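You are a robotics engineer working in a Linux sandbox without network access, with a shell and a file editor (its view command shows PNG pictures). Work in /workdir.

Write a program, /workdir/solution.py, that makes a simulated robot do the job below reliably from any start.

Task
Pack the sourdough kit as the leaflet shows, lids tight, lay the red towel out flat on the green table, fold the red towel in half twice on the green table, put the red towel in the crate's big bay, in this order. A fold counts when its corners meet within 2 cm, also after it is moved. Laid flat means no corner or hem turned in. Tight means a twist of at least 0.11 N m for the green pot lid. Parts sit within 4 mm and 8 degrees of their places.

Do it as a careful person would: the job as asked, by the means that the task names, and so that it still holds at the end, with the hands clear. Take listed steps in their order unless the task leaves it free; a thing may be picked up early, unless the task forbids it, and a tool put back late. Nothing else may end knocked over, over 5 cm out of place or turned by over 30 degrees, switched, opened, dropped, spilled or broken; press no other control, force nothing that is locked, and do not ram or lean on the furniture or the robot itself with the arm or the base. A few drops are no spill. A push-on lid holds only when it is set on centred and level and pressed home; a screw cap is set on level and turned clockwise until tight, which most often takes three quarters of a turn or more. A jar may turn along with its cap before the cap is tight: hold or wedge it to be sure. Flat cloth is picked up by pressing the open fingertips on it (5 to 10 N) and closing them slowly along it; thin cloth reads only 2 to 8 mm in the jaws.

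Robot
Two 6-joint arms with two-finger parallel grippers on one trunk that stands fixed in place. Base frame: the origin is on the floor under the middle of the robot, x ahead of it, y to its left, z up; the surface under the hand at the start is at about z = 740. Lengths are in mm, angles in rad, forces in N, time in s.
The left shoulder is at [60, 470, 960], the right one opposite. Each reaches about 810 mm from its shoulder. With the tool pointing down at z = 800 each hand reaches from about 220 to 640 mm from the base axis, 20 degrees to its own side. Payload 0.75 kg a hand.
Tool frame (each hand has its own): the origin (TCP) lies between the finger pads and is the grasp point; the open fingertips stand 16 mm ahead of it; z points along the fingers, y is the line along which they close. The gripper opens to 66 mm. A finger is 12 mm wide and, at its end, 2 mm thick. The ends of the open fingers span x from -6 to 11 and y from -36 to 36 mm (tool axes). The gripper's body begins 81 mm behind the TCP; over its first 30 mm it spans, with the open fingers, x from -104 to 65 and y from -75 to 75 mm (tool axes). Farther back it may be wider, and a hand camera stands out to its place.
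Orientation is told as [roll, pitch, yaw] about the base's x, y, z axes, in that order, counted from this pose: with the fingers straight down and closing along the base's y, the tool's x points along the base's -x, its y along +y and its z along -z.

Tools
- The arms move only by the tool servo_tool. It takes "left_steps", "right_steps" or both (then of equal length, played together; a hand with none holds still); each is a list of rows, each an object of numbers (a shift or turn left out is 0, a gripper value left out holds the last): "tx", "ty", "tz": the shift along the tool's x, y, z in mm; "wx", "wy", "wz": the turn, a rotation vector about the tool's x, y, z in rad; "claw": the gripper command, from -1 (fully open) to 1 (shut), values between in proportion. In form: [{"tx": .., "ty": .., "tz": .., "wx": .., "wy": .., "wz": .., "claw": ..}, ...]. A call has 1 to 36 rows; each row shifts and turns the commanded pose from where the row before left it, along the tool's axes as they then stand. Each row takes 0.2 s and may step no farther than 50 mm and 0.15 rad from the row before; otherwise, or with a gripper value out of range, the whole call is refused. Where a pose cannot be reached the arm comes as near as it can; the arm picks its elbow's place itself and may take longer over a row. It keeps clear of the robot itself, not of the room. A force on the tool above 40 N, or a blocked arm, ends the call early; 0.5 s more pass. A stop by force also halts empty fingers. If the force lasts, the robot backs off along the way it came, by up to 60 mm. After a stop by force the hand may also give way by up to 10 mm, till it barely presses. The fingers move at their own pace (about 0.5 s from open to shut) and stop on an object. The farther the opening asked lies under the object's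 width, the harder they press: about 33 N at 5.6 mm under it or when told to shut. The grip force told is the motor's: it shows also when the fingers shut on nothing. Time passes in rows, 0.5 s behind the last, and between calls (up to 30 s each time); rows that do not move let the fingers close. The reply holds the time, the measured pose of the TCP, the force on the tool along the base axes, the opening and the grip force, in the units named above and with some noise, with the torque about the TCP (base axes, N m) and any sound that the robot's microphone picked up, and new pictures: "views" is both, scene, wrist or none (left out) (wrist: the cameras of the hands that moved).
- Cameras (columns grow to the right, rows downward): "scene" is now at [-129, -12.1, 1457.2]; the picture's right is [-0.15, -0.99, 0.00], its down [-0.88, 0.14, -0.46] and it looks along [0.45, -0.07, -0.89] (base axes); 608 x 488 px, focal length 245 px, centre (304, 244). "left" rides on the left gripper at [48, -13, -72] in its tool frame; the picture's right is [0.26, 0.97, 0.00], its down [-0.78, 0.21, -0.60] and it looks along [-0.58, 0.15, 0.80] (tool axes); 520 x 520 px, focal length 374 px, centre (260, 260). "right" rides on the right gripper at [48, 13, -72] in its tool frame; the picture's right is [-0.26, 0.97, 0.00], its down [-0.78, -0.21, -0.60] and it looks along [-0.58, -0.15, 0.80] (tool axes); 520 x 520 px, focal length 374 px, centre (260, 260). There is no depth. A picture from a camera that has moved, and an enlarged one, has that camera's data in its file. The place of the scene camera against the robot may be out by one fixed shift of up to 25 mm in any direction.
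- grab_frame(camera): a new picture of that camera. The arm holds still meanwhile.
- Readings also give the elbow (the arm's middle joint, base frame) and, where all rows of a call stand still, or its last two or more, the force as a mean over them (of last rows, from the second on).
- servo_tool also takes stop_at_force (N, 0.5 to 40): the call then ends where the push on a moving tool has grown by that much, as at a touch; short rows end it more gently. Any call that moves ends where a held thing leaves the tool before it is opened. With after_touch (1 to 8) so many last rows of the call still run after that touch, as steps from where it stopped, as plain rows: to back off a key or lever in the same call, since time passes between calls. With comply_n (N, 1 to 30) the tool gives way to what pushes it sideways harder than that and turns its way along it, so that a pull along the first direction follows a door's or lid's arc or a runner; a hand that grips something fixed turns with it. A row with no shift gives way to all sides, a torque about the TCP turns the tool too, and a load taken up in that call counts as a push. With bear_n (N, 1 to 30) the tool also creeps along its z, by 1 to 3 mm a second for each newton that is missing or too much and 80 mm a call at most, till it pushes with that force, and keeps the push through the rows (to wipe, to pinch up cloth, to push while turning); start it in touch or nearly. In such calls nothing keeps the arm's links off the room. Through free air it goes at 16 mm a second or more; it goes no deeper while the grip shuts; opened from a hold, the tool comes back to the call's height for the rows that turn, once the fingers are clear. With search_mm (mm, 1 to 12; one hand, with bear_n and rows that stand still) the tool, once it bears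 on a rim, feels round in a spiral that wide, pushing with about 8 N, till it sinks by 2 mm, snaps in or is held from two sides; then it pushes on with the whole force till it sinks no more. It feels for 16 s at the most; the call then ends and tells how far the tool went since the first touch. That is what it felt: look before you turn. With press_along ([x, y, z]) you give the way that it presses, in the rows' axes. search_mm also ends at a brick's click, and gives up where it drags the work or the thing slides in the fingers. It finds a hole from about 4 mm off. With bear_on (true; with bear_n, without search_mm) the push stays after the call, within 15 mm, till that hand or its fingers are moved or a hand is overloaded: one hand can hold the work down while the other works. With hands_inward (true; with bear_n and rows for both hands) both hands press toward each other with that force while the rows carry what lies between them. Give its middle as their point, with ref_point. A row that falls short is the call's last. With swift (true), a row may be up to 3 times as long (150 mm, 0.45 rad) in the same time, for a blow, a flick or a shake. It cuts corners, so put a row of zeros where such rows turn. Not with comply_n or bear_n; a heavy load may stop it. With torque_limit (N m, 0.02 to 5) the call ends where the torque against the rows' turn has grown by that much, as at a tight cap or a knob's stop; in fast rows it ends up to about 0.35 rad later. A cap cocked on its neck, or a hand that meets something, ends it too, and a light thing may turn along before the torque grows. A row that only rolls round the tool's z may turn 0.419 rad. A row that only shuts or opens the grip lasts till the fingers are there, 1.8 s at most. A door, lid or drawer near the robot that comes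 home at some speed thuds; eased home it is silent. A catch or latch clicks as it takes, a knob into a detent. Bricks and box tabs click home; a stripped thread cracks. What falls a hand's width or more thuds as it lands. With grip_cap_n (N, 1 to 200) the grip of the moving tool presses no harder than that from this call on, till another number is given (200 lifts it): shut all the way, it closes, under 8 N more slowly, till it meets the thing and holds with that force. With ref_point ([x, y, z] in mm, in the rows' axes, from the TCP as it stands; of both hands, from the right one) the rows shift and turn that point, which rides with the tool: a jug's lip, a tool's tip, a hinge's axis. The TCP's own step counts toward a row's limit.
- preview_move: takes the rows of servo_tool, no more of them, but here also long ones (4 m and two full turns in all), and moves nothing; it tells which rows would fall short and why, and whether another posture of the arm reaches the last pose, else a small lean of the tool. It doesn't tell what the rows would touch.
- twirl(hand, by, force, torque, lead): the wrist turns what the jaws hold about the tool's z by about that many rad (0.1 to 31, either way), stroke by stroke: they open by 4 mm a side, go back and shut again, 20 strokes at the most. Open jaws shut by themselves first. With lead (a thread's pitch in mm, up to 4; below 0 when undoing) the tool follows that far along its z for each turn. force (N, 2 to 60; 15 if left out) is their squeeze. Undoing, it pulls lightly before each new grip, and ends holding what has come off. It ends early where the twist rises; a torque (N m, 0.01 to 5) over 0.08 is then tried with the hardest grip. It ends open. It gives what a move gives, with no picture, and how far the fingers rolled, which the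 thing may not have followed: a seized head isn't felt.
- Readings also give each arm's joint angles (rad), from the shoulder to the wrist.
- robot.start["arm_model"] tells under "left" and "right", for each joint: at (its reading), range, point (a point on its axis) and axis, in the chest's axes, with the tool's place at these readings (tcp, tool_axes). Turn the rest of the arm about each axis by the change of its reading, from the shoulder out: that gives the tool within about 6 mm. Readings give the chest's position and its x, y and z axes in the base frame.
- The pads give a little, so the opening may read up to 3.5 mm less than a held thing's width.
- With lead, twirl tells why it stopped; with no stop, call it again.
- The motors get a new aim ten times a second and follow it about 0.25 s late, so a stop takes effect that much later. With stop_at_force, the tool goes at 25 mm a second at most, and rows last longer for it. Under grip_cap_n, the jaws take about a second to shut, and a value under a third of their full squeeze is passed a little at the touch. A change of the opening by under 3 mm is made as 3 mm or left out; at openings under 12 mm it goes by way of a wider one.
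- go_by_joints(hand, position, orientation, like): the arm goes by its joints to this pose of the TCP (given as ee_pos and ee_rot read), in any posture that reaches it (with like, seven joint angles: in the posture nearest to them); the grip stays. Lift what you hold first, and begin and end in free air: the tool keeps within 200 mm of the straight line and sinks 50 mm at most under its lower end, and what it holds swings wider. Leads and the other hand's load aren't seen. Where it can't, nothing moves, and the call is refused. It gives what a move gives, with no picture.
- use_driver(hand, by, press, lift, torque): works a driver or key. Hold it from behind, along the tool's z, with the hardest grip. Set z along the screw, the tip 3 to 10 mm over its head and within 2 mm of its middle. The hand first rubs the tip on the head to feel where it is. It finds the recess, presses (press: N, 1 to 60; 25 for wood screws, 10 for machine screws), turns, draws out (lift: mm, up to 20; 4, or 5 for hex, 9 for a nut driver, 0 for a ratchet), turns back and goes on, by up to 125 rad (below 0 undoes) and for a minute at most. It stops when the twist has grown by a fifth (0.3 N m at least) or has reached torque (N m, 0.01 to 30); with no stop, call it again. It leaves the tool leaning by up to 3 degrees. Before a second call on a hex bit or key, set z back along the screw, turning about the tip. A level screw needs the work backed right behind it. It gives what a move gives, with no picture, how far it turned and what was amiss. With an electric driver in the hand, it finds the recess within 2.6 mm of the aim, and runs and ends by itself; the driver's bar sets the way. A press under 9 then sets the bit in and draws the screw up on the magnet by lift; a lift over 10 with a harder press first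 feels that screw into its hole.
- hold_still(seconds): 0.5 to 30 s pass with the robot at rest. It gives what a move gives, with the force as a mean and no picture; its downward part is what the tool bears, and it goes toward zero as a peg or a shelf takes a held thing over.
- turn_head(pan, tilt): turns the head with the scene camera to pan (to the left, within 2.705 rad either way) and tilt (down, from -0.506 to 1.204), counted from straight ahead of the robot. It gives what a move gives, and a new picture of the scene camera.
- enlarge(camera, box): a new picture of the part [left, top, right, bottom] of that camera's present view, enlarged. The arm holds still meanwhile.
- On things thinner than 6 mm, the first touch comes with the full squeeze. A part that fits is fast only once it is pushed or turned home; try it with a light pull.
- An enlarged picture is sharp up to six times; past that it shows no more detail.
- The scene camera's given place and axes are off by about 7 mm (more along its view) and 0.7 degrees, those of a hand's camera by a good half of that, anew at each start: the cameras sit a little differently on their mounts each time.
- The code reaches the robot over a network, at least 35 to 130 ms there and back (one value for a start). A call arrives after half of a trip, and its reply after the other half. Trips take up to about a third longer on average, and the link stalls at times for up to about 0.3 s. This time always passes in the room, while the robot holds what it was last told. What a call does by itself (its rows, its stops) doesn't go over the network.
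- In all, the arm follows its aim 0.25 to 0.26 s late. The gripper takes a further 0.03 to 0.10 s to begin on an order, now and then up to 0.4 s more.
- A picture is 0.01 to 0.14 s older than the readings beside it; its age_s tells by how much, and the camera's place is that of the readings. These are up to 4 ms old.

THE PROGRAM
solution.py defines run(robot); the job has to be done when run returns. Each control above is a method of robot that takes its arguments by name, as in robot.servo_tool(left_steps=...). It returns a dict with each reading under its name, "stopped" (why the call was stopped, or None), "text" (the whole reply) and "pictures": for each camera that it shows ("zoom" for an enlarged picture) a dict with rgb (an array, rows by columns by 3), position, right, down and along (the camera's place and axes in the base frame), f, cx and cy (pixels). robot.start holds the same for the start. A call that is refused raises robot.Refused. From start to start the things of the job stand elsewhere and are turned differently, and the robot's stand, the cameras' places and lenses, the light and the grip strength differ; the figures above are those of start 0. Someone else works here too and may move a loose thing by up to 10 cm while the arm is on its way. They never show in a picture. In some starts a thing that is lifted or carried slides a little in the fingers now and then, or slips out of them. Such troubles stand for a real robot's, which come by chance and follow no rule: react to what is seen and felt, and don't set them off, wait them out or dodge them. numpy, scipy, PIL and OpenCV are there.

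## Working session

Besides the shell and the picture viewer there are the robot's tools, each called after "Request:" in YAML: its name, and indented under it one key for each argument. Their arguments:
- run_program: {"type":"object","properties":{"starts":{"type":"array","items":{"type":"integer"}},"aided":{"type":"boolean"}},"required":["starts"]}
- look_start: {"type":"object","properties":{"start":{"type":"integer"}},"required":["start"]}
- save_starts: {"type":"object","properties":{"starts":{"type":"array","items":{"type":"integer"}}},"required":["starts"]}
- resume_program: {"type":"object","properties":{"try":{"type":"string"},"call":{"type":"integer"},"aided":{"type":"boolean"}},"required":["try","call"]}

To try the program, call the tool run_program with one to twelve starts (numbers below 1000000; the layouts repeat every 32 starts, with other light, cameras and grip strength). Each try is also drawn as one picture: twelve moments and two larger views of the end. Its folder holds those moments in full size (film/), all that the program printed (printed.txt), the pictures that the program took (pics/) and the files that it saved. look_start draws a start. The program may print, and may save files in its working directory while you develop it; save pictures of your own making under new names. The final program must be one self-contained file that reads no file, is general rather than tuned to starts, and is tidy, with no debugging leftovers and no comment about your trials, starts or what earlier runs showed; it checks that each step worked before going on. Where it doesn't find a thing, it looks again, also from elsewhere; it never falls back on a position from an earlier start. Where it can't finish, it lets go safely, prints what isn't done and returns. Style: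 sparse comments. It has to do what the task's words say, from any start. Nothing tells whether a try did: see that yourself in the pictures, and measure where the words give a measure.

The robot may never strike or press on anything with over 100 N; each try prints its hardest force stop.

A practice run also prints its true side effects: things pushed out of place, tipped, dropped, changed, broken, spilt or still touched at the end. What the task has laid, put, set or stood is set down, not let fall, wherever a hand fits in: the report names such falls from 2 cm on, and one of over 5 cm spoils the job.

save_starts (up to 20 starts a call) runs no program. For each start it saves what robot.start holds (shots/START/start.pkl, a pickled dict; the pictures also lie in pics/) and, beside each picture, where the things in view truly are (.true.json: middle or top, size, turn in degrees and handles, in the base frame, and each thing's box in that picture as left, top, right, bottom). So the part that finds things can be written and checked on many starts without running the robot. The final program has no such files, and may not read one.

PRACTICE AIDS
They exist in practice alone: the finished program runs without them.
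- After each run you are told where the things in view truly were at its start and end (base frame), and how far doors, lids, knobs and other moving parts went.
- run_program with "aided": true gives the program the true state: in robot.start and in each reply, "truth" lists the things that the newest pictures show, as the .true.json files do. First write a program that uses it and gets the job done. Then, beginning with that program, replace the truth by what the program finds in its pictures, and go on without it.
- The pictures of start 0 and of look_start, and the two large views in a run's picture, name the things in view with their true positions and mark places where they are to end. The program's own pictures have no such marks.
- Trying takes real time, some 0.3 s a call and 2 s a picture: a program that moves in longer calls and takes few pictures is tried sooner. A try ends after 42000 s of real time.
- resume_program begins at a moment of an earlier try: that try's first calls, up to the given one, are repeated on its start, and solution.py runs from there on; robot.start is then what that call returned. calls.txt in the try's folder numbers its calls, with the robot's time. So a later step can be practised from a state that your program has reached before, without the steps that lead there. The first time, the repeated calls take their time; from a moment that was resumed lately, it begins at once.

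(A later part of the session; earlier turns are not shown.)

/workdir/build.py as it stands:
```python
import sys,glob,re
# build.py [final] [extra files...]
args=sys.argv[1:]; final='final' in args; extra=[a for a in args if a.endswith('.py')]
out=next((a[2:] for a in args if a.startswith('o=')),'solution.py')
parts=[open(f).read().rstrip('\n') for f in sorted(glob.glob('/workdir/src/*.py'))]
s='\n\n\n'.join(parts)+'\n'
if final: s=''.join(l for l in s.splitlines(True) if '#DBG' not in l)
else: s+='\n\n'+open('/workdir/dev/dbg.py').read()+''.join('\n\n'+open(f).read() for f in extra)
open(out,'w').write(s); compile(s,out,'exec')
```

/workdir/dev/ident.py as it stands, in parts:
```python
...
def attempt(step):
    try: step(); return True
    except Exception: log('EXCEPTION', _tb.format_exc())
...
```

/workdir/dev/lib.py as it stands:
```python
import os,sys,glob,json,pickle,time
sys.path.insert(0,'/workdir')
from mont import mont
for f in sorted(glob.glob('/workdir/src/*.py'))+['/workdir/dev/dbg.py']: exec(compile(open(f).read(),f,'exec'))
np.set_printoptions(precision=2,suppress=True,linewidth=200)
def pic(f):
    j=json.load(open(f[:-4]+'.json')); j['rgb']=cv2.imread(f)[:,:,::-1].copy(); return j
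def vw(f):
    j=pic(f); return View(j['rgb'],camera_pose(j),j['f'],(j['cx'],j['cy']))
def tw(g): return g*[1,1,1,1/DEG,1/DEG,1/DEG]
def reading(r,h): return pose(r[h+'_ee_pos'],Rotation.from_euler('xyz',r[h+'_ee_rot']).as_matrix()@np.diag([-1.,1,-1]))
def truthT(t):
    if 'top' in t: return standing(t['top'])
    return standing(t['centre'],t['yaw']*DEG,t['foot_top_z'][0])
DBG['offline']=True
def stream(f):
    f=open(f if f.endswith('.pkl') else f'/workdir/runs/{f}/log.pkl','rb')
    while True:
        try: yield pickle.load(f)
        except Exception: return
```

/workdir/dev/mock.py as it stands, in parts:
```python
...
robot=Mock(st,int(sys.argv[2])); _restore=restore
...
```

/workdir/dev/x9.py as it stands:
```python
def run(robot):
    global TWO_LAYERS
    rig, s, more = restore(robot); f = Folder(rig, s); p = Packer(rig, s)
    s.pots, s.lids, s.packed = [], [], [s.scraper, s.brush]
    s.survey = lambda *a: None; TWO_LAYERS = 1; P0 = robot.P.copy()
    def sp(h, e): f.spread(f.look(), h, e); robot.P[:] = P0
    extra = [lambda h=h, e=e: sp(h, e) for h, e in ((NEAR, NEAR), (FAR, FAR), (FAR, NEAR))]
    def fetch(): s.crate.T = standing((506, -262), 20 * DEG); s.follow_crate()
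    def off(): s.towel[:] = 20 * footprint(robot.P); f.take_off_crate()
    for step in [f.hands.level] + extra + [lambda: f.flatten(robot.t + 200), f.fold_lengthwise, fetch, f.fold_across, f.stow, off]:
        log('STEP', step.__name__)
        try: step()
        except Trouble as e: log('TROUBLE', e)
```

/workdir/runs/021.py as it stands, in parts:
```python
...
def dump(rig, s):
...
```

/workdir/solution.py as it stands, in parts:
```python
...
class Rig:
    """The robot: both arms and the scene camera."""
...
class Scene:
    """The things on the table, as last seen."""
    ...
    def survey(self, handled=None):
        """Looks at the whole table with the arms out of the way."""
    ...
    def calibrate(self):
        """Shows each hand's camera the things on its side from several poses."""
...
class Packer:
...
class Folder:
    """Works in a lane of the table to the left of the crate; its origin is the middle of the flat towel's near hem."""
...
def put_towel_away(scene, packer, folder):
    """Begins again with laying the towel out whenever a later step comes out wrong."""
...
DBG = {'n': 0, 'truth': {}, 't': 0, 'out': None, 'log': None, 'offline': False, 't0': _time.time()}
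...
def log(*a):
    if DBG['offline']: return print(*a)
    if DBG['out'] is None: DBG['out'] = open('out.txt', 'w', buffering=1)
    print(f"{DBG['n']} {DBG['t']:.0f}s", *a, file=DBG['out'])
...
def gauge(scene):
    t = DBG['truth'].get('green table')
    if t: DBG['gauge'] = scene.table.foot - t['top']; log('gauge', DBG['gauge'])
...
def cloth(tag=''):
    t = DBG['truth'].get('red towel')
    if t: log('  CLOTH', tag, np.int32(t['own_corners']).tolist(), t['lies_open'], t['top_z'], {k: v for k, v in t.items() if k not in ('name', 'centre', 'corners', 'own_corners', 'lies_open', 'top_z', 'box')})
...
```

```bash
cd /workdir && cat src/50_scene.py
```

```text
# ---------------------------------------------------------------- what is on the table

POTS = (('green', 52, 62), ('yellow', 47, 56), ('purple', 42, 50), ('blue', 37, 44))
CELL = 4.0
GRID = np.stack(np.meshgrid(np.arange(140, 1080, CELL), np.arange(-920, 800, CELL), TABLE, indexing='ij'), -1)[:, :, 0]
STILL = spread(.4, .4, 0, 0, 0, .1)
LOOSE = spread(12, 12, 0, 0, 0, 8)
HALF_TURN = pose(R=spin(np.pi * Z))


def disk(radius):
    return cv2.getStructuringElement(cv2.MORPH_ELLIPSE, (2 * radius + 1,) * 2)


def morph(mask, operation, radius):
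    return cv2.morphologyEx(np.uint8(mask), operation, disk(radius)) > 0


def cells(points):
    return np.clip(np.rint((points[..., :2] - GRID[0, 0, :2]) / CELL), 0, np.array(GRID.shape[:2]) - 1).astype(np.int32)


def footprint(points):
    hull = cv2.convexHull(cells(points)[:, ::-1].copy())
    return cv2.fillConvexPoly(np.zeros(GRID.shape[:2], np.float32), hull, 1.0)


class Scene:
    """The things on the table, as last seen."""

    def __init__(self, rig):
        self.rig = rig
        self.table, self.crate = Table(), Crate()
        self.pots, self.lids = [], []
        for (tint, width, height), (x, y, _) in zip(POTS, Crate.HOLES):
            r = width / 2
            self.pots.append(Thing(tint + ' pot', tint, [drum(r + .1, .4, height - 14), drum(r - 2.6, 20, height - 1.3)],
                                   [((0, 0, height), r - 4.6)], pose([x, y, Crate.FLOOR])))
            self.lids.append(Thing(tint + ' lid', tint, [drum(r + .85, 0, 14.5)],
                                   seat=pose([x, y, Crate.FLOOR + height - 11])))
        self.brush = Thing('brush', 'wood', [drum(18.3, .4, 22), drum(19, 22, 31.5), drum(12.5, 42, 53.5)],
                           seat=pose([*Crate.HOLES[4][:2], Crate.FLOOR]))
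        self.scraper = Thing('scraper', 'white', [block((-40, -2, 0), (40, 2, 60))],
                             seat=pose(Crate.SLOT + Crate.FLOOR * Z))
        self.rest = Thing('scraper rest', 'wood', [block((-40, -20, 0), (40, 20, 6)), block((-36, -7, 6), (36, 7, 18))])
        self.rest.width, self.rest.turns = 14, 1
        self.parts = [self.scraper, self.brush] + self.pots + self.lids
        self.packed = []
        self.towel = self.leaflet = self.home = None

    @property
    def known(self):
        return [thing for thing in [self.crate, self.rest] + self.parts if thing.T is not None]

    def on_table(self, points, margin=0.0):
        return (np.abs(carry(inverse(self.table.T), points)[..., :2]) < self.table.solids[0][1][:2] - margin).all(-1)

    def overview(self):
        low, high, _ = self.table.solids[0]
        corners = [[x, y, z] for x, z in ((low[0] - 15, 0), (high[0], 45)) for y in (low[1] - 20, high[1] + 20)]
        return self.rig.overview(carry(self.table.T, corners), 1080)

    def find_table(self, pan, nod):
        """Finds the table and the crate, and from their edges the scene camera's true pose."""
        self.rig.face(pan, nod)
        head = self.rig.head
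        patches = blobs(morph(sample(head.tint('table'), head.project(GRID)) > 0.5, cv2.MORPH_OPEN, 3), 10000)
        if not patches:
            raise Trouble('the green table is not in view')
        low, high = np.percentile(GRID[patches[0]], (0.5, 99.5), axis=0)
        self.table.T = standing([high[0] - 345, (low[1] + high[1]) / 2])
        view = self.overview()
        doubt, free = spread(1, 1, 20, 1.5, 1.5, 1.5), spread(80, 80, 0, 0, 0, 0)
        align(view, {self.table: free}, (), doubt, (40, 30, 20, 10, 6, 3), head.T)
        self.find_crate(view)
        align(view, {self.table: free, self.crate: LOOSE}, [self.crate], doubt, (4, 2, 2), head.T)
        head.T = view.T
        return view

    def best_place(self, view, thing, guesses, reach=24):
        """Tries the guessed poses and leaves the thing at the best; returns how well it fits there."""
        options = []
        others = self.known
        for thing.T in guesses:
            score, shift = match(view, [(thing.tint, trace(view, thing, others))], reach)
            middle = thing.middle
            options.append((score, shifted(thing.T, view.onto(view.project(middle) + shift, middle[2]) - middle)))
        fits = []
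        for score, thing.T in sorted(options, key=lambda option: -option[0])[:4]:
            found = align(view, {thing: LOOSE}, others)[0][thing]
            if thing is self.crate:
                fits.append(((score + found) / 2, thing.T))
            else:
                found = align(view, {thing: LOOSE}, others, reaches=(2, 2), any_edge=True)[0][thing]
                fits.append(((score + 3 * found) / 4 * overlap(view, thing, others), thing.T))
        score, thing.T = max(fits, key=first, default=(0, None))
        return score

    def find_crate(self, view):
        warm = (np.abs(view.chroma - np.float32([.28, -.42])) < (.21, .32)).all(2).astype(np.float32)
        plan = (sample(warm, view.project(GRID + 18 * Z)) > 0.5) & self.on_table(GRID)
        guesses = []
        for patch in blobs(morph(ndimage.binary_fill_holes(plan), cv2.MORPH_OPEN, 4), 2000)[:1]:
            centre, (a, b), angle = cv2.minAreaRect(np.float32(GRID[patch][:, :2]))
            guesses = [standing(centre, (angle + 90 * (a > b) + half + more) * DEG)
                       for half in (0, 180) for more in (-4, -2, 0, 2, 4)]
        if self.crate.T is not None:
            guesses.append(self.crate.T)
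        if self.best_place(view, self.crate, guesses) < 0.35:
            raise Trouble('the crate is not in view')
        self.follow_crate()

    def follow_crate(self):
        for part in self.packed:
            part.T = self.crate.T @ part.seat

    def ground(self, point):
        """The height of what lies under the point."""
        x, y, _ = carry(inverse(self.crate.T), point)
        if abs(x) < 126 and abs(y) < 195:
            return TABLE + (Crate.DECK if y < -65 else Crate.FLOOR)
        return TABLE + 3 * (self.towel[tuple(cells(point))] > 30)

    def postures(self, view, part, pixel, fallen):
        """The poses in which the part may stand or lie where that pixel shows it."""
        rise = part.width / 2 if fallen else part.height / 2 + 6 * (part is self.scraper and not part.was_held)
        z = TABLE + Crate.DECK
        for _ in range(2):
            z = min(z, self.ground(view.onto(pixel, z + rise)))
        middle = view.onto(pixel, z + rise)
        if not self.on_table(middle) or any(norm(other.middle - middle) < 30 for other in self.known
                                            if other.tint == part.tint and other is not self.crate):
            return []
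        yaws = range(-180, 0, 15) if not part.is_round else range(0, 360, 20) if fallen else [0]
        return [part.posed(middle, yaw * DEG, fallen) for yaw in yaws]

    def find_part(self, view, part, pixels=None, trust=0.1):
        """Looks for the part where it was, and standing or lying at the pixels or at any patch of its tint."""
        options = [({'wood': 0.48, 'white': 0.33}.get(part.tint, 0.24), None)]
        if pixels is None:
            marked = morph(view.tint(part.tint) > 0.5, cv2.MORPH_OPEN, 1)
            sizes, centres = cv2.connectedComponentsWithStats(np.uint8(marked))[2:]
            pixels = centres[(sizes[:, 4] > 120) & (sizes[:, 4] < 15000)]
        if part.T is not None:
            options.append((self.best_place(view, part, [part.T], 30) + trust, part.T))
        for fallen in (False, True)[:1 + (part.height > 20)]:
            part.T = None
            guesses = [T for pixel in pixels for T in self.postures(view, part, pixel, fallen)]
            if part.was_held and part in self.parts and not fallen:
                guesses.append(self.crate.T @ part.seat)
            options.append((self.best_place(view, part, guesses) - fallen * (0.04 if part.was_held else 0.15), part.T))
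        log('  find', part.name, [round(float(o[0]), 2) for o in options[1:]])  #DBG
        part.T = max(options, key=first)[1]

    def find_rest(self, view):
        """Its home is where it last stood with the scraper in it."""
        blade, before = self.scraper.T, self.rest.T
        if blade is not None and not self.scraper.was_held and tilt(blade) < 0.5:
            self.rest.T = self.home = shifted(blade, -6 * Z)
        elif before is not None:
            self.find_part(view, self.rest)
            found = before if self.rest.T is None else self.rest.T
            self.rest.T = found if found[:3, 0] @ before[:3, 0] > 0 else found @ HALF_TURN

    def find_clutter(self, view):
        """Estimates the heights of the towel and of the leaflet, which leans away from its foot."""
        inside = self.on_table(GRID, 12)
        self.towel = np.zeros(GRID.shape[:2], np.float32)
        red = (sample(view.tint('red'), view.project(GRID + 12 * Z)) > 0.5) & inside
        for patch in blobs(morph(red, cv2.MORPH_CLOSE, 4), 300):
            self.towel[patch] = np.minimum(15 + 1.5 * CELL * ndimage.distance_transform_edt(patch), 60)[patch]
        self.leaflet = np.zeros_like(self.towel)
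        white = (sample(view.tint('white'), view.project(GRID)) > 0.5) & inside
        for patch in blobs(morph(morph(white, cv2.MORPH_CLOSE, 1), cv2.MORPH_OPEN, 2), 1200):
            behind = np.cumsum(footprint(GRID[patch]), axis=0) * CELL
            self.leaflet = np.maximum(self.leaflet, np.minimum(2.8 * behind, 280), dtype=np.float32)

    def check_seat(self, view, part):
        """Takes a part off the packed ones if it clearly lies somewhere else."""
        self.find_part(view, part, trust=0.35)
        if part.T is not None and norm(part.middle - carry(self.crate.T @ part.seat, part.height / 2 * Z)) > 35:
            log('UNPACKED', part.name)  #DBG
            self.packed.remove(part)
        self.follow_crate()

    def look_around(self):
        """A picture of the table that shows the crate, with the head turned anew if need be."""
        if self.table.T is not None:
            with contextlib.suppress(Trouble):
                view = self.overview()
                self.find_crate(view)
                return view
        for pan, nod in ((0.0, 0.85), (-0.25, 0.95), (0.25, 0.75)):
            with contextlib.suppress(Trouble):
                return self.find_table(pan, nod)
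        raise Trouble('the green table with the crate is nowhere to be seen')

    def survey(self, handled=None):
        """Looks at the whole table with the arms out of the way."""
        self.rig.park()
        view = self.look_around()
        self.find_clutter(view)
        if handled in self.packed:
            self.check_seat(view, handled)
        wanted = [part for part in self.pots + self.lids + [self.brush, self.scraper] if part not in self.packed]
        for part in wanted:
            self.find_part(view, part)
        align(view, {part: LOOSE for part in wanted if part.T is not None}, self.known)
        self.find_rest(view)
        show('survey', view, self.known + [self.table], self.known)  #DBG

    def search(self):
        """Looks for the parts that the scene camera misses through the hands' cameras."""
        for (x, y), arm in itertools.product(((300, 330), (270, 60), (480, 220), (480, 520)), self.rig.arms):
            missing = [part for part in self.parts if part.T is None]
            if not missing:
                return
            spot = np.array([x, arm.sign * y, 1030])
            self.rig.park([other for other in self.rig.arms if other is not arm])
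            arm.go(reaching(arm, spot, downward(arm.radial(spot))), rest=2)
            view = arm.picture()
            Fingers(arm.width).mask(view)
            view.T = arm.tool @ arm.mount
            for part in missing:
                self.find_part(view, part)
            show('search', view, self.known, self.known)  #DBG

    def sight(self, arm, target=None, view=None):
        """Looks through the hand's camera: places what it holds and the target, and learns the arm's errors.

        Returns the share of each thing's outline that was seen."""
        view = view or arm.picture()
        view.T = arm.mount
        Fingers(arm.width).mask(view)
        held = self.check_hold(arm, view) if arm.load and arm.load.is_round else 0
        expected, slopes = arm.camera_model()
        doubt = slopes @ arm.doubt @ slopes.T + spread(.3, .3, .3, .08, .08, .08)
        others = self.known
        marks = [thing for thing in others if all(a.load is not thing for a in self.rig.arms)]
        view.T, reaches = expected, (6, 4, 2.5, 2)
        if np.trace(doubt[3:, 3:]) > (0.8 * DEG) ** 2 or np.trace(doubt[:3, :3]) > 4 ** 2:
            aim(view, marks, others, 88, range(-9, 10, 3))
            aim(view, marks, others, 16, range(-2, 3))
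            reaches = (20, 14, 10, 8) + reaches
        elif target is self.crate or target is self.rest:
            self.best_place(view, target, [target.T], 30)
        elif target is not None:
            self.find_part(view, target, [view.project(target.middle)])
            if target.T is None:
                show('lost', view)  #DBG
                raise Trouble(f'the {target.name} is no longer where it was')
        loose = {thing: LOOSE if thing is target else spread(1.5, 1.5, 1, 1, 1, .1) if thing in self.packed else STILL
                 for thing in marks}
        found, left = align(view, {**loose, self.table: spread(.4, .4, .3, 0, 0, .03)}, others, doubt, reaches, expected)
        change = gap(expected, view.T)
        if max(found.values()) > 0.6 and change @ np.linalg.solve(doubt, change) < 40:
            gain = arm.doubt @ slopes.T @ np.linalg.inv(doubt)
            arm.errors += gain @ change
            arm.doubt -= gain @ (doubt - left) @ gain.T
            arm.doubt[6:9, 6:9] += 0.02 * np.eye(3)
        log('  sight', arm.side, tw(change), 'chi %.1f' % (change @ np.linalg.solve(doubt, change)), 'held %.2f' % held, {t.name: round(float(f), 1) for t, f in found.items() if f > 0 or t is target})  #DBG
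        if arm.load:
            arm.load.T, found[arm.load] = arm.tool @ arm.hold, held
        if target is not None:
            seen = arm.tool @ arm.mount @ inverse(view.T) @ target.T
            target.T = shifted(target.T, (seen[:3, 3] - target.foot) * (1, 1, 0))
        show(arm.side, view, others + [self.table], others)  #DBG
        self.follow_crate()
        return found

    def check_hold(self, arm, view):
        """Finds how a round part sits in the fingers, where it may have slid or pivoted."""
        part, fits = arm.load, []
        pivoted = [pose(PAD, spin(angle * DEG * Y)) @ pose(-PAD) @ arm.hold for angle in range(-24, 25, 3)]
        for poses in ([arm.hold], pivoted):
            slide(view, part, poses, np.array([[x, 0, z] for x in range(-8, 9) for z in range(-8, 11)]))
            found = align(view, {part: spread(2, 1, 2, 2, 3, 1)}, reaches=(7, 5, 3, 2, 2), any_edge=True)[0][part]
            fits.append((found, part.T))
        found, hold = max(fits, key=first)
        part.T = hold; log('  hold', part.name, '%.2f' % found, tw(gap(arm.hold, part.T)), '%.2f %.2f' % (fits[0][0], fits[1][0])); show('hold', view, [part])  #DBG
        if found > 0.6:
            arm.hold = hold
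        part.T = arm.tool @ arm.hold
        return found

    def follow_moved_crate(self):
        """Finds the crate again near its last place, while an arm may hide some of it."""
        guesses = [self.crate.T @ pose(R=spin(angle * DEG * Z)) for angle in range(-30, 31, 3)]
        if self.best_place(self.overview(), self.crate, guesses, 120) < 0.3:
            raise Trouble('the crate is not in view')
        self.follow_crate()

    def check_blade(self, arm):
        """Finds from the scene camera how the scraper sits in the fingers; tells whether enough of it shows."""
        part, fits = arm.load, []
        part.T = arm.tool @ arm.hold
        view = self.rig.overview(part.middle + [[-20, -20, -20], [20, 20, 20]], 1400)
        axes = np.kron(np.eye(2), part.T[:3, :3])
        for angle in range(-30, 31, 10):
            part.T = arm.tool @ pose(PAD, spin(angle * DEG * Y)) @ pose(-PAD) @ arm.hold
            found = align(view, {part: axes @ spread(6, .3, 6, .1, 8, .1) @ axes.T}, reaches=(20, 14, 9, 6, 4, 2.5))[0][part]
            fits.append((found - abs(angle) / 250, inverse(arm.tool) @ part.T))
        found, hold = max(fits, key=first)
        part.T = arm.tool @ hold; log('  blade', '%.2f' % found, tw(gap(arm.hold, hold))); show('blade', view, [part])  #DBG
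        if found > 0.35:
            arm.hold = hold
        part.T = arm.tool @ arm.hold
        truth(part)  #DBG
        return found > 0.35

    def calibrate(self):
        """Shows each hand's camera the things on its side from several poses."""
        parts = np.mean([part.foot for part in self.parts if part.T is not None], 0)
        marks = {self.rig.left: parts, self.rig.right: carry(self.crate.T, -80 * Y)}
        stations = []
        for turn, lean, back, z in ((0, 0, 150, 1010), (-60, 0, 120, 930), (0, 28, 190, 920), (60, 0, 120, 930)):
            goals = {}
            for arm, mark in marks.items():
                yaw = arm.radial(mark) + turn * DEG
                spot = (mark - back * heading(yaw) - arm.shoulder)[:2]
                spot = arm.shoulder[:2] + unit(spot) * np.clip(norm(spot), 240 + 3 * lean, 430)
                goals[arm] = pose([*spot, z], downward(bearing(mark[:2] - spot + 40 * heading(yaw)[:2]), lean * DEG))
            self.rig.go(goals, rest=2)
            stations.append((self.rig.reply, {arm: arm.picture() for arm in marks}))
        for arm in marks:
            arm.find_mount([views[arm] for _, views in stations])
        for self.rig.reply, views in stations:
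            for arm, view in views.items():
                self.sight(arm, view=view)
        self.recentre()

    def recentre(self):
        """A shift that both arms seem to have is the scene camera's."""
        offset = np.mean([arm.errors[6:9] for arm in self.rig.arms], 0) * (1, 1, 0)
        for arm in self.rig.arms:
            arm.errors[6:9] -= offset
        for thing in [self.rig.head, self.table] + self.known:
            thing.T = shifted(thing.T, -offset)
        self.survey()
        gauge(self)  #DBG
```

```bash
cd /workdir && export OMP_NUM_THREADS=1 && cat > dev/x12.py <<'EOF'
def run(robot):
    _pickle.dump(robot.start, open('start.pkl', 'wb'))
    rig = Rig(robot); s = Scene(rig); p, f = Packer(rig, s), Folder(rig, s)
    DBG.update(cap=75 * 60); real = lambda: _time.time() - DBG['t0']
    try:
        s.survey(); gauge(s); s.calibrate()
        s.parts, s.pots, s.lids, p.set_rest_aside = [], [], [], lambda: None
        for k in range(3):
            log('TOWEL', attempt(lambda: put_towel_away(s, p, f)), 'real %.0f' % real())
            s.survey(); cloth('END')
            if real() > DBG['cap'] - 2000: break
    except Cap: log('CAP')
EOF
timeout 200 python3 dev/mock.py runs/021_start10/ck_0172_flat.pkl 0 dev/x9.py 2>&1 | grep -E "STEP|TROUBLE|Error|Traceback|line " | head -30
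python3 build.py dev/ident.py dev/x12.py && cp solution.py runs/032.py && rm -rf runs/src_032 && cp -r src runs/src_032 && python3 -c "import ast;ast.parse(open('solution.py').read())" && ls runs | tail -20
```

```text
STEP level
STEP <lambda>
STEP <lambda>
STEP <lambda>
STEP <lambda>
STEP fold_lengthwise
TROUBLE the first fold is uneven
STEP fetch
STEP fold_across
TROUBLE the second fold is uneven
STEP stow
TROUBLE the towel does not lie folded in the bay
STEP off
029.py
029_start10
030.py
030_start10
031.py
031_start34
031_start35
031_start38
031_start39
031_start41
031_start44
031_start48
031_start49
031_start50
031_start53
031_start55
031_start61
032.py
src_031
src_032
```

```bash
cd /workdir && cat src/40_rig.py && cat src/55_plan.py
```

```text
# ---------------------------------------------------------------- the robot

OPEN = 66.0
TIP = np.array([3.4, 0, 15.7])
PAD = np.array([2.6, 0, 11.7])
FIXED = spread(0, 0, 0, 0, 0, 0)
STIFFNESS = np.array([345, 345, 345, 200, 200, 200]) * 1000.0
ROW_KEYS = ('tx', 'ty', 'tz', 'wx', 'wy', 'wz')


class Arm:
    """One arm. Poses are true ones: the errors of its readings are learnt from its camera."""

    def __init__(self, rig, side):
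        self.rig, self.side = rig, side
        self.shoulder = np.array(rig.reply['arm_model'][side]['point'][1]) + np.round(rig.reply['chest position'])
        self.sign = np.sign(self.shoulder[1])
        self.errors = np.zeros(18)  # joint zeros, twist of the base, twist of the tool
        self.doubt = np.diag(np.r_[(DEG * np.array([1, .3, .4, 2.5, 2, 2.5])) ** 2,
                                   np.diag(spread(15, 15, 2, .15, .15, .1)), np.diag(spread(.8, .7, .5, .25, .3, .1))])
        self.mount = inverse(self.reading) @ camera_pose(rig.reply['pictures'][side])
        self.slack = np.zeros(6)
        self.command = pose(self.compensated(self.angles)[:3, 3], downward(0))
        self.bias = np.zeros(6)
        self.aim = self.load = self.hold = None

    @property
    def reading(self):
        R = Rotation.from_euler('xyz', self.rig.reply[self.side + '_ee_rot']).as_matrix()
        return pose(self.rig.reply[self.side + '_ee_pos'], R @ downward(0))

    @property
    def angles(self):
        return backward(self.shoulder, self.reading)

    @property
    def width(self):
        return self.rig.reply[self.side + '_grip_width']

    @property
    def tool(self):
        return self.true(self.angles, self.errors)

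    @property
    def tip(self):
        return carry(self.tool, TIP)

    def frames(self, errors):
        return nudged(pose(self.shoulder), errors[6:12]), nudged(pose(), errors[12:])

    def true(self, q, errors):
        base, tool = self.frames(errors)
        return base @ forward(0 * Z, q + errors[:6])[0] @ tool

    def joints(self, T):
        base, tool = self.frames(self.errors)
        return backward(0 * Z, inverse(base) @ T @ inverse(tool)) - self.errors[:6]

    def strain(self, T):
        """0 where the arm reaches the pose with ease, 1 at its limits."""
        w = wrist(T) - self.shoulder - self.errors[6:9]
        if norm(w) > REACH:
            return (norm(w) - REACH) / 40 + 1
        q = self.joints(T)
        return max(0, (norm(w) - REACH) / 40 + 1, (220 - norm(w[:2])) / 70, (0.55 - q[4]) / 0.33, (q[4] - 1.9) / 0.25,
                   (abs(q[5]) - 2.5) / 0.45, (abs(q[3]) - 2.4) / 0.5, (q[1] - 1.1) / 0.11)

    def radial(self, point):
        return bearing(point[:2] - self.shoulder[:2])

    def compensated(self, q):
        """The command under which the joints come to rest at q, given their sag and friction."""
        load = weight_moments(q)
        friction = np.array([4.0, 3.6 + 1.15 * abs(load[1]), 7.0, 2.2, 1.8, 5.0])
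        return forward(self.shoulder, q + (friction * self.slack - 2.9 * load) / 1000)[0]

    def path(self, goal, speed=210.0, start=None, least=1):
        start = self.tool if start is None else start
        qa, qb = self.joints(start), self.joints(goal)
        a, b = start[:3, 3], goal[:3, 3]
        halfway = self.true((qa + qb) / 2, self.errors)
        turn = norm(gap(start, halfway)[3:]) + norm(gap(halfway, goal)[3:])
        count = int(np.ceil(max(norm(b - a) / (0.2 * speed), turn / 0.11, np.abs(qb - qa).max() / 0.2, least)))
        strides = np.ones(count) if count < 2 else np.r_[0.5, np.ones(count - 1), 0.6, 0.2]
        return [pose(a + s * (b - a), self.true(qa + s * (qb - qa), self.errors)[:3, :3])
                for s in np.cumsum(strides) / strides.sum()]

    def row(self, command):
        step = gap(pose(), inverse(self.command) @ command)
        step /= max(1, norm(step[:3]) / 49.5, norm(step[3:]) / 0.149)
        self.command = self.command @ nudged(pose(), step)
        return dict(zip(ROW_KEYS, map(float, step)))

    def rows(self, path):
        rows, last = [], self.angles
        for T in path:
            q = self.joints(T)
            self.slack = np.clip(self.slack + (q - last) / 0.004, -1, 1)
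            rows.append(self.row(nudged(self.compensated(q), self.bias)))
            last = q
        return rows

    def resync(self):
        self.command, self.bias = self.reading, np.zeros(6)

    def go(self, *goals, **options):
        return self.rig.go(*[{self: goal} for goal in goals], **options)

    def miss(self, goal, point=TIP):
        return carry(self.tool, point) - carry(goal, point)

    def nudge(self, by, point=TIP):
        """A small shift of a point of the tool. The wrist, whose joints stick least, makes most of it."""
        centre = wrist(self.command)
        lever = carry(self.command, point) - centre
        turn = 0.7 * np.cross(lever, by * (1, 1, 0)) / (lever @ lever)
        command = pose(centre + by - np.cross(turn, lever), spin(turn) @ self.command[:3, :3]) @ pose(LINKS[4])
        self.act([self.row(command)])

    def lower(self, goal, point=TIP, stride=3.0, push=6.0, gate=np.inf):
        """Sinks to the goal in short steered steps, or till the command is ahead by push; returns the height left.

        Above the height gate only friction holds it up, and just there it sinks slowly unless it is well centred."""
        lag, behind, miss = 0.0, 0.0, self.miss(goal, point)
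        while miss[2] > 0.7 and lag <= push and behind < 24:
            slow = gate < miss[2] < gate + 6 and norm(miss[:2]) > 1.0
            down = 1.2 if slow else min(stride, miss[2] + 0.5)
            self.nudge(np.r_[-0.6 * np.clip(miss[:2], -4, 4), -down], point)
            height, miss = miss[2], self.miss(goal, point)
            short = down - (height - miss[2])
            lag, behind = max(0.85 * lag + short, 0) * (miss[2] < gate), behind + short
            log('     lower', miss, '%.1f %.1f' % (lag, behind))  #DBG
        return miss[2]

    def pressing(self, force, start):
        """The command, past the pose start, under which the joints push straight down."""
        q = self.joints(start)
        return self.true(q - force * forward(0 * Z, q)[1][2] / STIFFNESS, self.errors)

    def press(self, force, start):
        return self.rig.follow({self: self.path(self.pressing(force, start), 80, self.aim)}, touching=True)

    def roll(self, angle, step=0.14, **options):
        """Turns the last joint alone."""
        count = int(np.ceil(abs(angle) / step))
        self.command = self.command @ pose(R=spin(angle * Z))
        return self.act([{'wz': float(angle / count)}] * count, **options)

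    def grip(self, opening, steps=1, **options):
        claws = 1 - 2 * np.linspace(self.width, opening, steps + 1)[1:] / OPEN
        return self.act([{'claw': float(np.clip(claw, -1, 1))} for claw in claws], **options)

    def check_load(self):
        if self.load and self.width < max(self.load.girth(self.hold) - 12, 0.8):
            part, self.load = self.load, None
            part.T = None
            raise Trouble(f'the {part.name} slipped out of the fingers')

    def act(self, rows, **options):
        reply = self.rig.call('servo_tool', **{self.side + '_steps': rows}, **options)
        if 'bear_n' in options or reply['stopped']:
            self.resync()
        return reply

    def picture(self):
        """What the hand's camera sees, placed in the tool frame."""
        shot = self.rig.call('grab_frame', camera=self.side)['pictures'][self.side]
        return View(shot['rgb'], self.mount, shot['f'], (shot['cx'], shot['cy']))

    def find_mount(self, views):
        """Places the camera by the outline of the open fingers, against the brightest of all the backgrounds."""
        view = View(np.max([view.rgb for view in views], 0), self.mount, views[0].f, views[0].centre + 0.5)
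        fingers = Fingers(self.width)
        slide(view, fingers, [pose()], np.array(list(itertools.product(range(-12, 13), repeat=3))))
        view.T, fingers.T = inverse(fingers.T) @ view.T, pose()
        align(view, {fingers: FIXED}, (), spread(5, 4, 5, .3, .3, .3), (4, 3, 2, 2), self.mount, any_edge=True)
        log('  mount', self.side, '%.2f' % align(view, {fingers: FIXED}, reaches=(2,), any_edge=True)[0][fingers], tw(gap(self.mount, view.T)))  #DBG
        self.mount = view.T

    def correct_roll(self, angle):
        """The fingers are rolled by that much more about the tool's x than was thought; the camera is not."""
        self.errors[15] += angle
        self.mount = pose(R=spin(-angle * X)) @ self.mount

    def camera_model(self):
        """The camera's pose, and how it changes with the errors."""
        q = self.angles
        T = self.true(q, self.errors) @ self.mount
        return T, np.array([gap(T, self.true(q, self.errors + 1e-5 * e) @ self.mount) for e in np.eye(18)]).T * 1e5


class Rig:
    """The robot: both arms and the scene camera."""

    def __init__(self, robot):
        self.robot, self.reply = robot, robot.start
        self.left, self.right = Arm(self, 'left'), Arm(self, 'right')
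        self.arms = self.left, self.right
        self.head, self.sounds = None, ''

    def call(self, name, **arguments):
        try:
            reply = getattr(self.robot, name)(**arguments)
        except self.robot.Refused as refusal:
            for arm in self.arms:
                arm.resync()
            raise Trouble(f'a call was refused: {refusal}') from None
        record(name, arguments, reply)  #DBG
        self.sounds += str(reply.get('heard', ''))
        if 'left_ee_pos' in reply:
            self.reply = reply
        return reply

    def play(self, rows, **options):
        """Plays the arms' rows together; tells whether they ran to their end."""
        reply = self.call('servo_tool', **{arm.side + '_steps': rows[arm] for arm in rows}, **options)
        if reply['stopped'] or any('out of reach' in key for key in reply):
            for arm in rows:
                arm.resync()
            return False
        return True

    def follow(self, paths, rest=0, touching=False, **options):
        count = max(map(len, paths.values())) + rest
        for arm, path in paths.items():
            arm.aim = path[-1]
        rows = {arm: arm.rows(path + path[-1:] * (count - len(path))) for arm, path in paths.items()}
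        if not all(self.play({arm: rows[arm][at:at + 36] for arm in paths}, **options) for at in range(0, count, 36)):
            return False
        if not touching:
            for arm in paths:
                arm.bias = gap(arm.compensated(arm.angles), arm.command)
        return True

    def go(self, *legs, speed=210.0, **options):
        """Moves the arms in step through the legs, each of which gives a pose for every arm that moves."""
        paths = {arm: [arm.tool] for arm in legs[0]}
        for leg in legs:
            count = max(len(arm.path(goal, speed, paths[arm][-1])) for arm, goal in leg.items())
            for arm, goal in leg.items():
                paths[arm] += arm.path(goal, speed, paths[arm][-1], max(count - 2, 1))
        return self.follow({arm: path[1:] for arm, path in paths.items()}, **options)

    def park(self, arms=None):
        paths = {}
        for arm in arms or self.arms:
            goal = pose([290, arm.sign * 620, 1000], downward(0))
            if norm(gap(arm.tool, goal)[:3]) > 40:
                raised = shifted(arm.tool, max(900 - arm.tool[2, 3], 0) * Z)
                paths[arm] = arm.path(raised) + arm.path(goal, start=raised)
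        if paths:
            self.follow(paths)

    def face(self, pan, tilt):
        self.call('turn_head', pan=pan, tilt=tilt)
        self.call('hold_still', seconds=0.5)
        shot = self.call('grab_frame', camera='scene')['pictures']['scene']
        self.head = View(shot['rgb'], camera_pose(shot), shot['f'], (shot['cx'], shot['cy']))

    def overview(self, points, f):
        """An enlarged scene picture of focal length f, tiled so as to cover the points."""
        size = self.head.size
        pixels = np.clip(self.head.project(points), 0, size)
        tile = size * self.head.f / f
        counts = np.minimum(np.ceil(np.ptp(pixels, axis=0) / tile - 0.02), size // tile).astype(int)
        corner = np.clip((pixels.min(0) + pixels.max(0) - counts * tile) / 2, 0, size - counts * tile)
        shots = [[self.call('enlarge', camera='scene', box=np.r_[corner + tile * (i, j), corner + tile * (i + 1, j + 1)]
                            .tolist())['pictures']['zoom'] for i in range(counts[0])] for j in range(counts[1])]
        shot = shots[0][0]
        return View(np.vstack([np.hstack([shot['rgb'] for shot in row]) for row in shots]),
                    self.head.T, shot['f'], (shot['cx'], shot['cy']))
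# ---------------------------------------------------------------- keeping clear

PLATE = 200, 833  # front edge and top of the plate that bears the arms
BODY = np.array([[x, y, -81.0] for x in np.linspace(-104, 65, 13) for y in np.linspace(-75, 75, 11)
                 if abs(x) < 50 or abs(y) < 40]
                + [[65, y, z] for z in np.linspace(-72, -150, 6) for y in np.linspace(-45, 45, 7)])


def hand_points(opening):
    fingers = [[x, side * (opening / 2 + y), TIP[2] - d] for d in range(0, 97, 8) for side in (-1, 1)
               for x in np.linspace(-3 - .353 * d, 10 + .196 * d, 3 + d // 30) for y in (.095 * d, 2 + .445 * d)]
    return np.vstack([fingers, BODY])


def reaching(arm, point, R, least=0, toward=None, ease=0.6):
    """The pose with the fingertips at the point and the axes R leant outward by as nearly least degrees as will do."""
    axis, options = np.cross(heading(arm.radial(point) if toward is None else toward), Z), []
    for lean in sorted(range(0, 85, 2), key=lambda lean: abs(lean - least)):
        T = pose(point, spin(lean * DEG * axis) @ R) @ pose(-TIP)
        options.append((arm.strain(T), T))
        if options[-1][0] < ease:
            break
    return min(options, key=first)[1]


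def slanted(T, point):
    """The pose leant a little more about that point of the tool."""
    return pose(carry(T, point), spin(9 * DEG * unit(np.cross(T[:3, 2], Z))) @ T[:3, :3]) @ pose(-point)


class Relief:
    """How high things stand on the table, widened by margins of -1 to 4 cells; the first leaves out the soft towel."""

    def __init__(self, scene, *without):
        hard = TABLE + scene.leaflet
        hard[GRID[..., 0] < PLATE[0]] = PLATE[1]
        for thing in scene.known:
            if thing not in without:
                for corners in thing.corners():
                    corners = carry(thing.T, corners)
                    hard = np.maximum(hard, footprint(corners) * np.float32(corners[:, 2].max()))
        self.rig, self.heights = scene.rig, hard if 'towel' in without else np.maximum(hard, TABLE + scene.towel)
        self.maps = np.array([cv2.erode(hard, disk(1))] + [cv2.dilate(self.heights, disk(margin)) for margin in range(5)])

    def depths(self, points):
        """How deep the points reach into the relief, for each margin."""
        i, j = cells(points).T
        return (self.maps[:, i, j] - points[:, 2]).max(1)

    def cost(self, arm, T, points, rise=80):
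        """How awkward and how tight the pose is; about 40 at the limit of what can be done."""
        strain = max(arm.strain(T), arm.strain(shifted(T, rise * Z)))
        if strain > 1:
            return np.inf
        depths, q = self.depths(carry(T, points)), arm.joints(T)
        return (np.inf if depths[0] > 0 else
                np.clip(depths[1:], 0, 8) @ (6, 2, 1, .5, .3) + 40 * strain ** 3 + 2 * abs(q[3]) + 1.5 * q[5] ** 2)

    def best_pose(self, arm, part, place, hold, play):
        """The cost and the tool pose of the best way to have the part, held so, at that place, with play for the fingers."""
        points, best = hand_points(min(part.girth(hold) + play, OPEN)), (np.inf, None)
        for turn in range(part.turns):
            T = place @ pose(R=spin(2 * np.pi * turn / part.turns * Z)) @ inverse(hold)
            if abs(T[2, 1]) < 0.15:
                cramped = 0 if part.is_round else 100 * max(arm.strain(slanted(T, TIP)) - 0.85, 0)
                best = min(best, (self.cost(arm, T, points) + cramped, T), key=first)
        return best

    def route(self, arm, goal):
        """Up, across over everything and down to the goal."""
        points, path = hand_points(arm.width), [arm.tool]
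        if arm.load:
            points = np.vstack([points] + [carry(arm.hold, corners) for corners in arm.load.corners()])
        top = max(T[2, 3] + self.depths(carry(T, points))[-1] for T in path + arm.path(goal, 60)) + 15
        if not arm.load and norm(arm.miss(goal)[:2]) > 40:
            top = max(top, TABLE + 95)
        for T in [shifted(T, (top - T[2, 3]) * Z) for T in (arm.tool, goal) if T[2, 3] < top] + [goal]:
            path += arm.path(T, start=path[-1])
        return path[1:]

    def travel(self, goals, rest=2):
        for _ in range(3):
            self.rig.follow({arm: self.route(arm, goal) for arm, goal in goals.items()}, rest)
            for arm in goals:
                arm.check_load()
            if all(norm(arm.miss(goal)) < 12 for arm, goal in goals.items()):
                return
        raise Trouble('an arm is held up')
```

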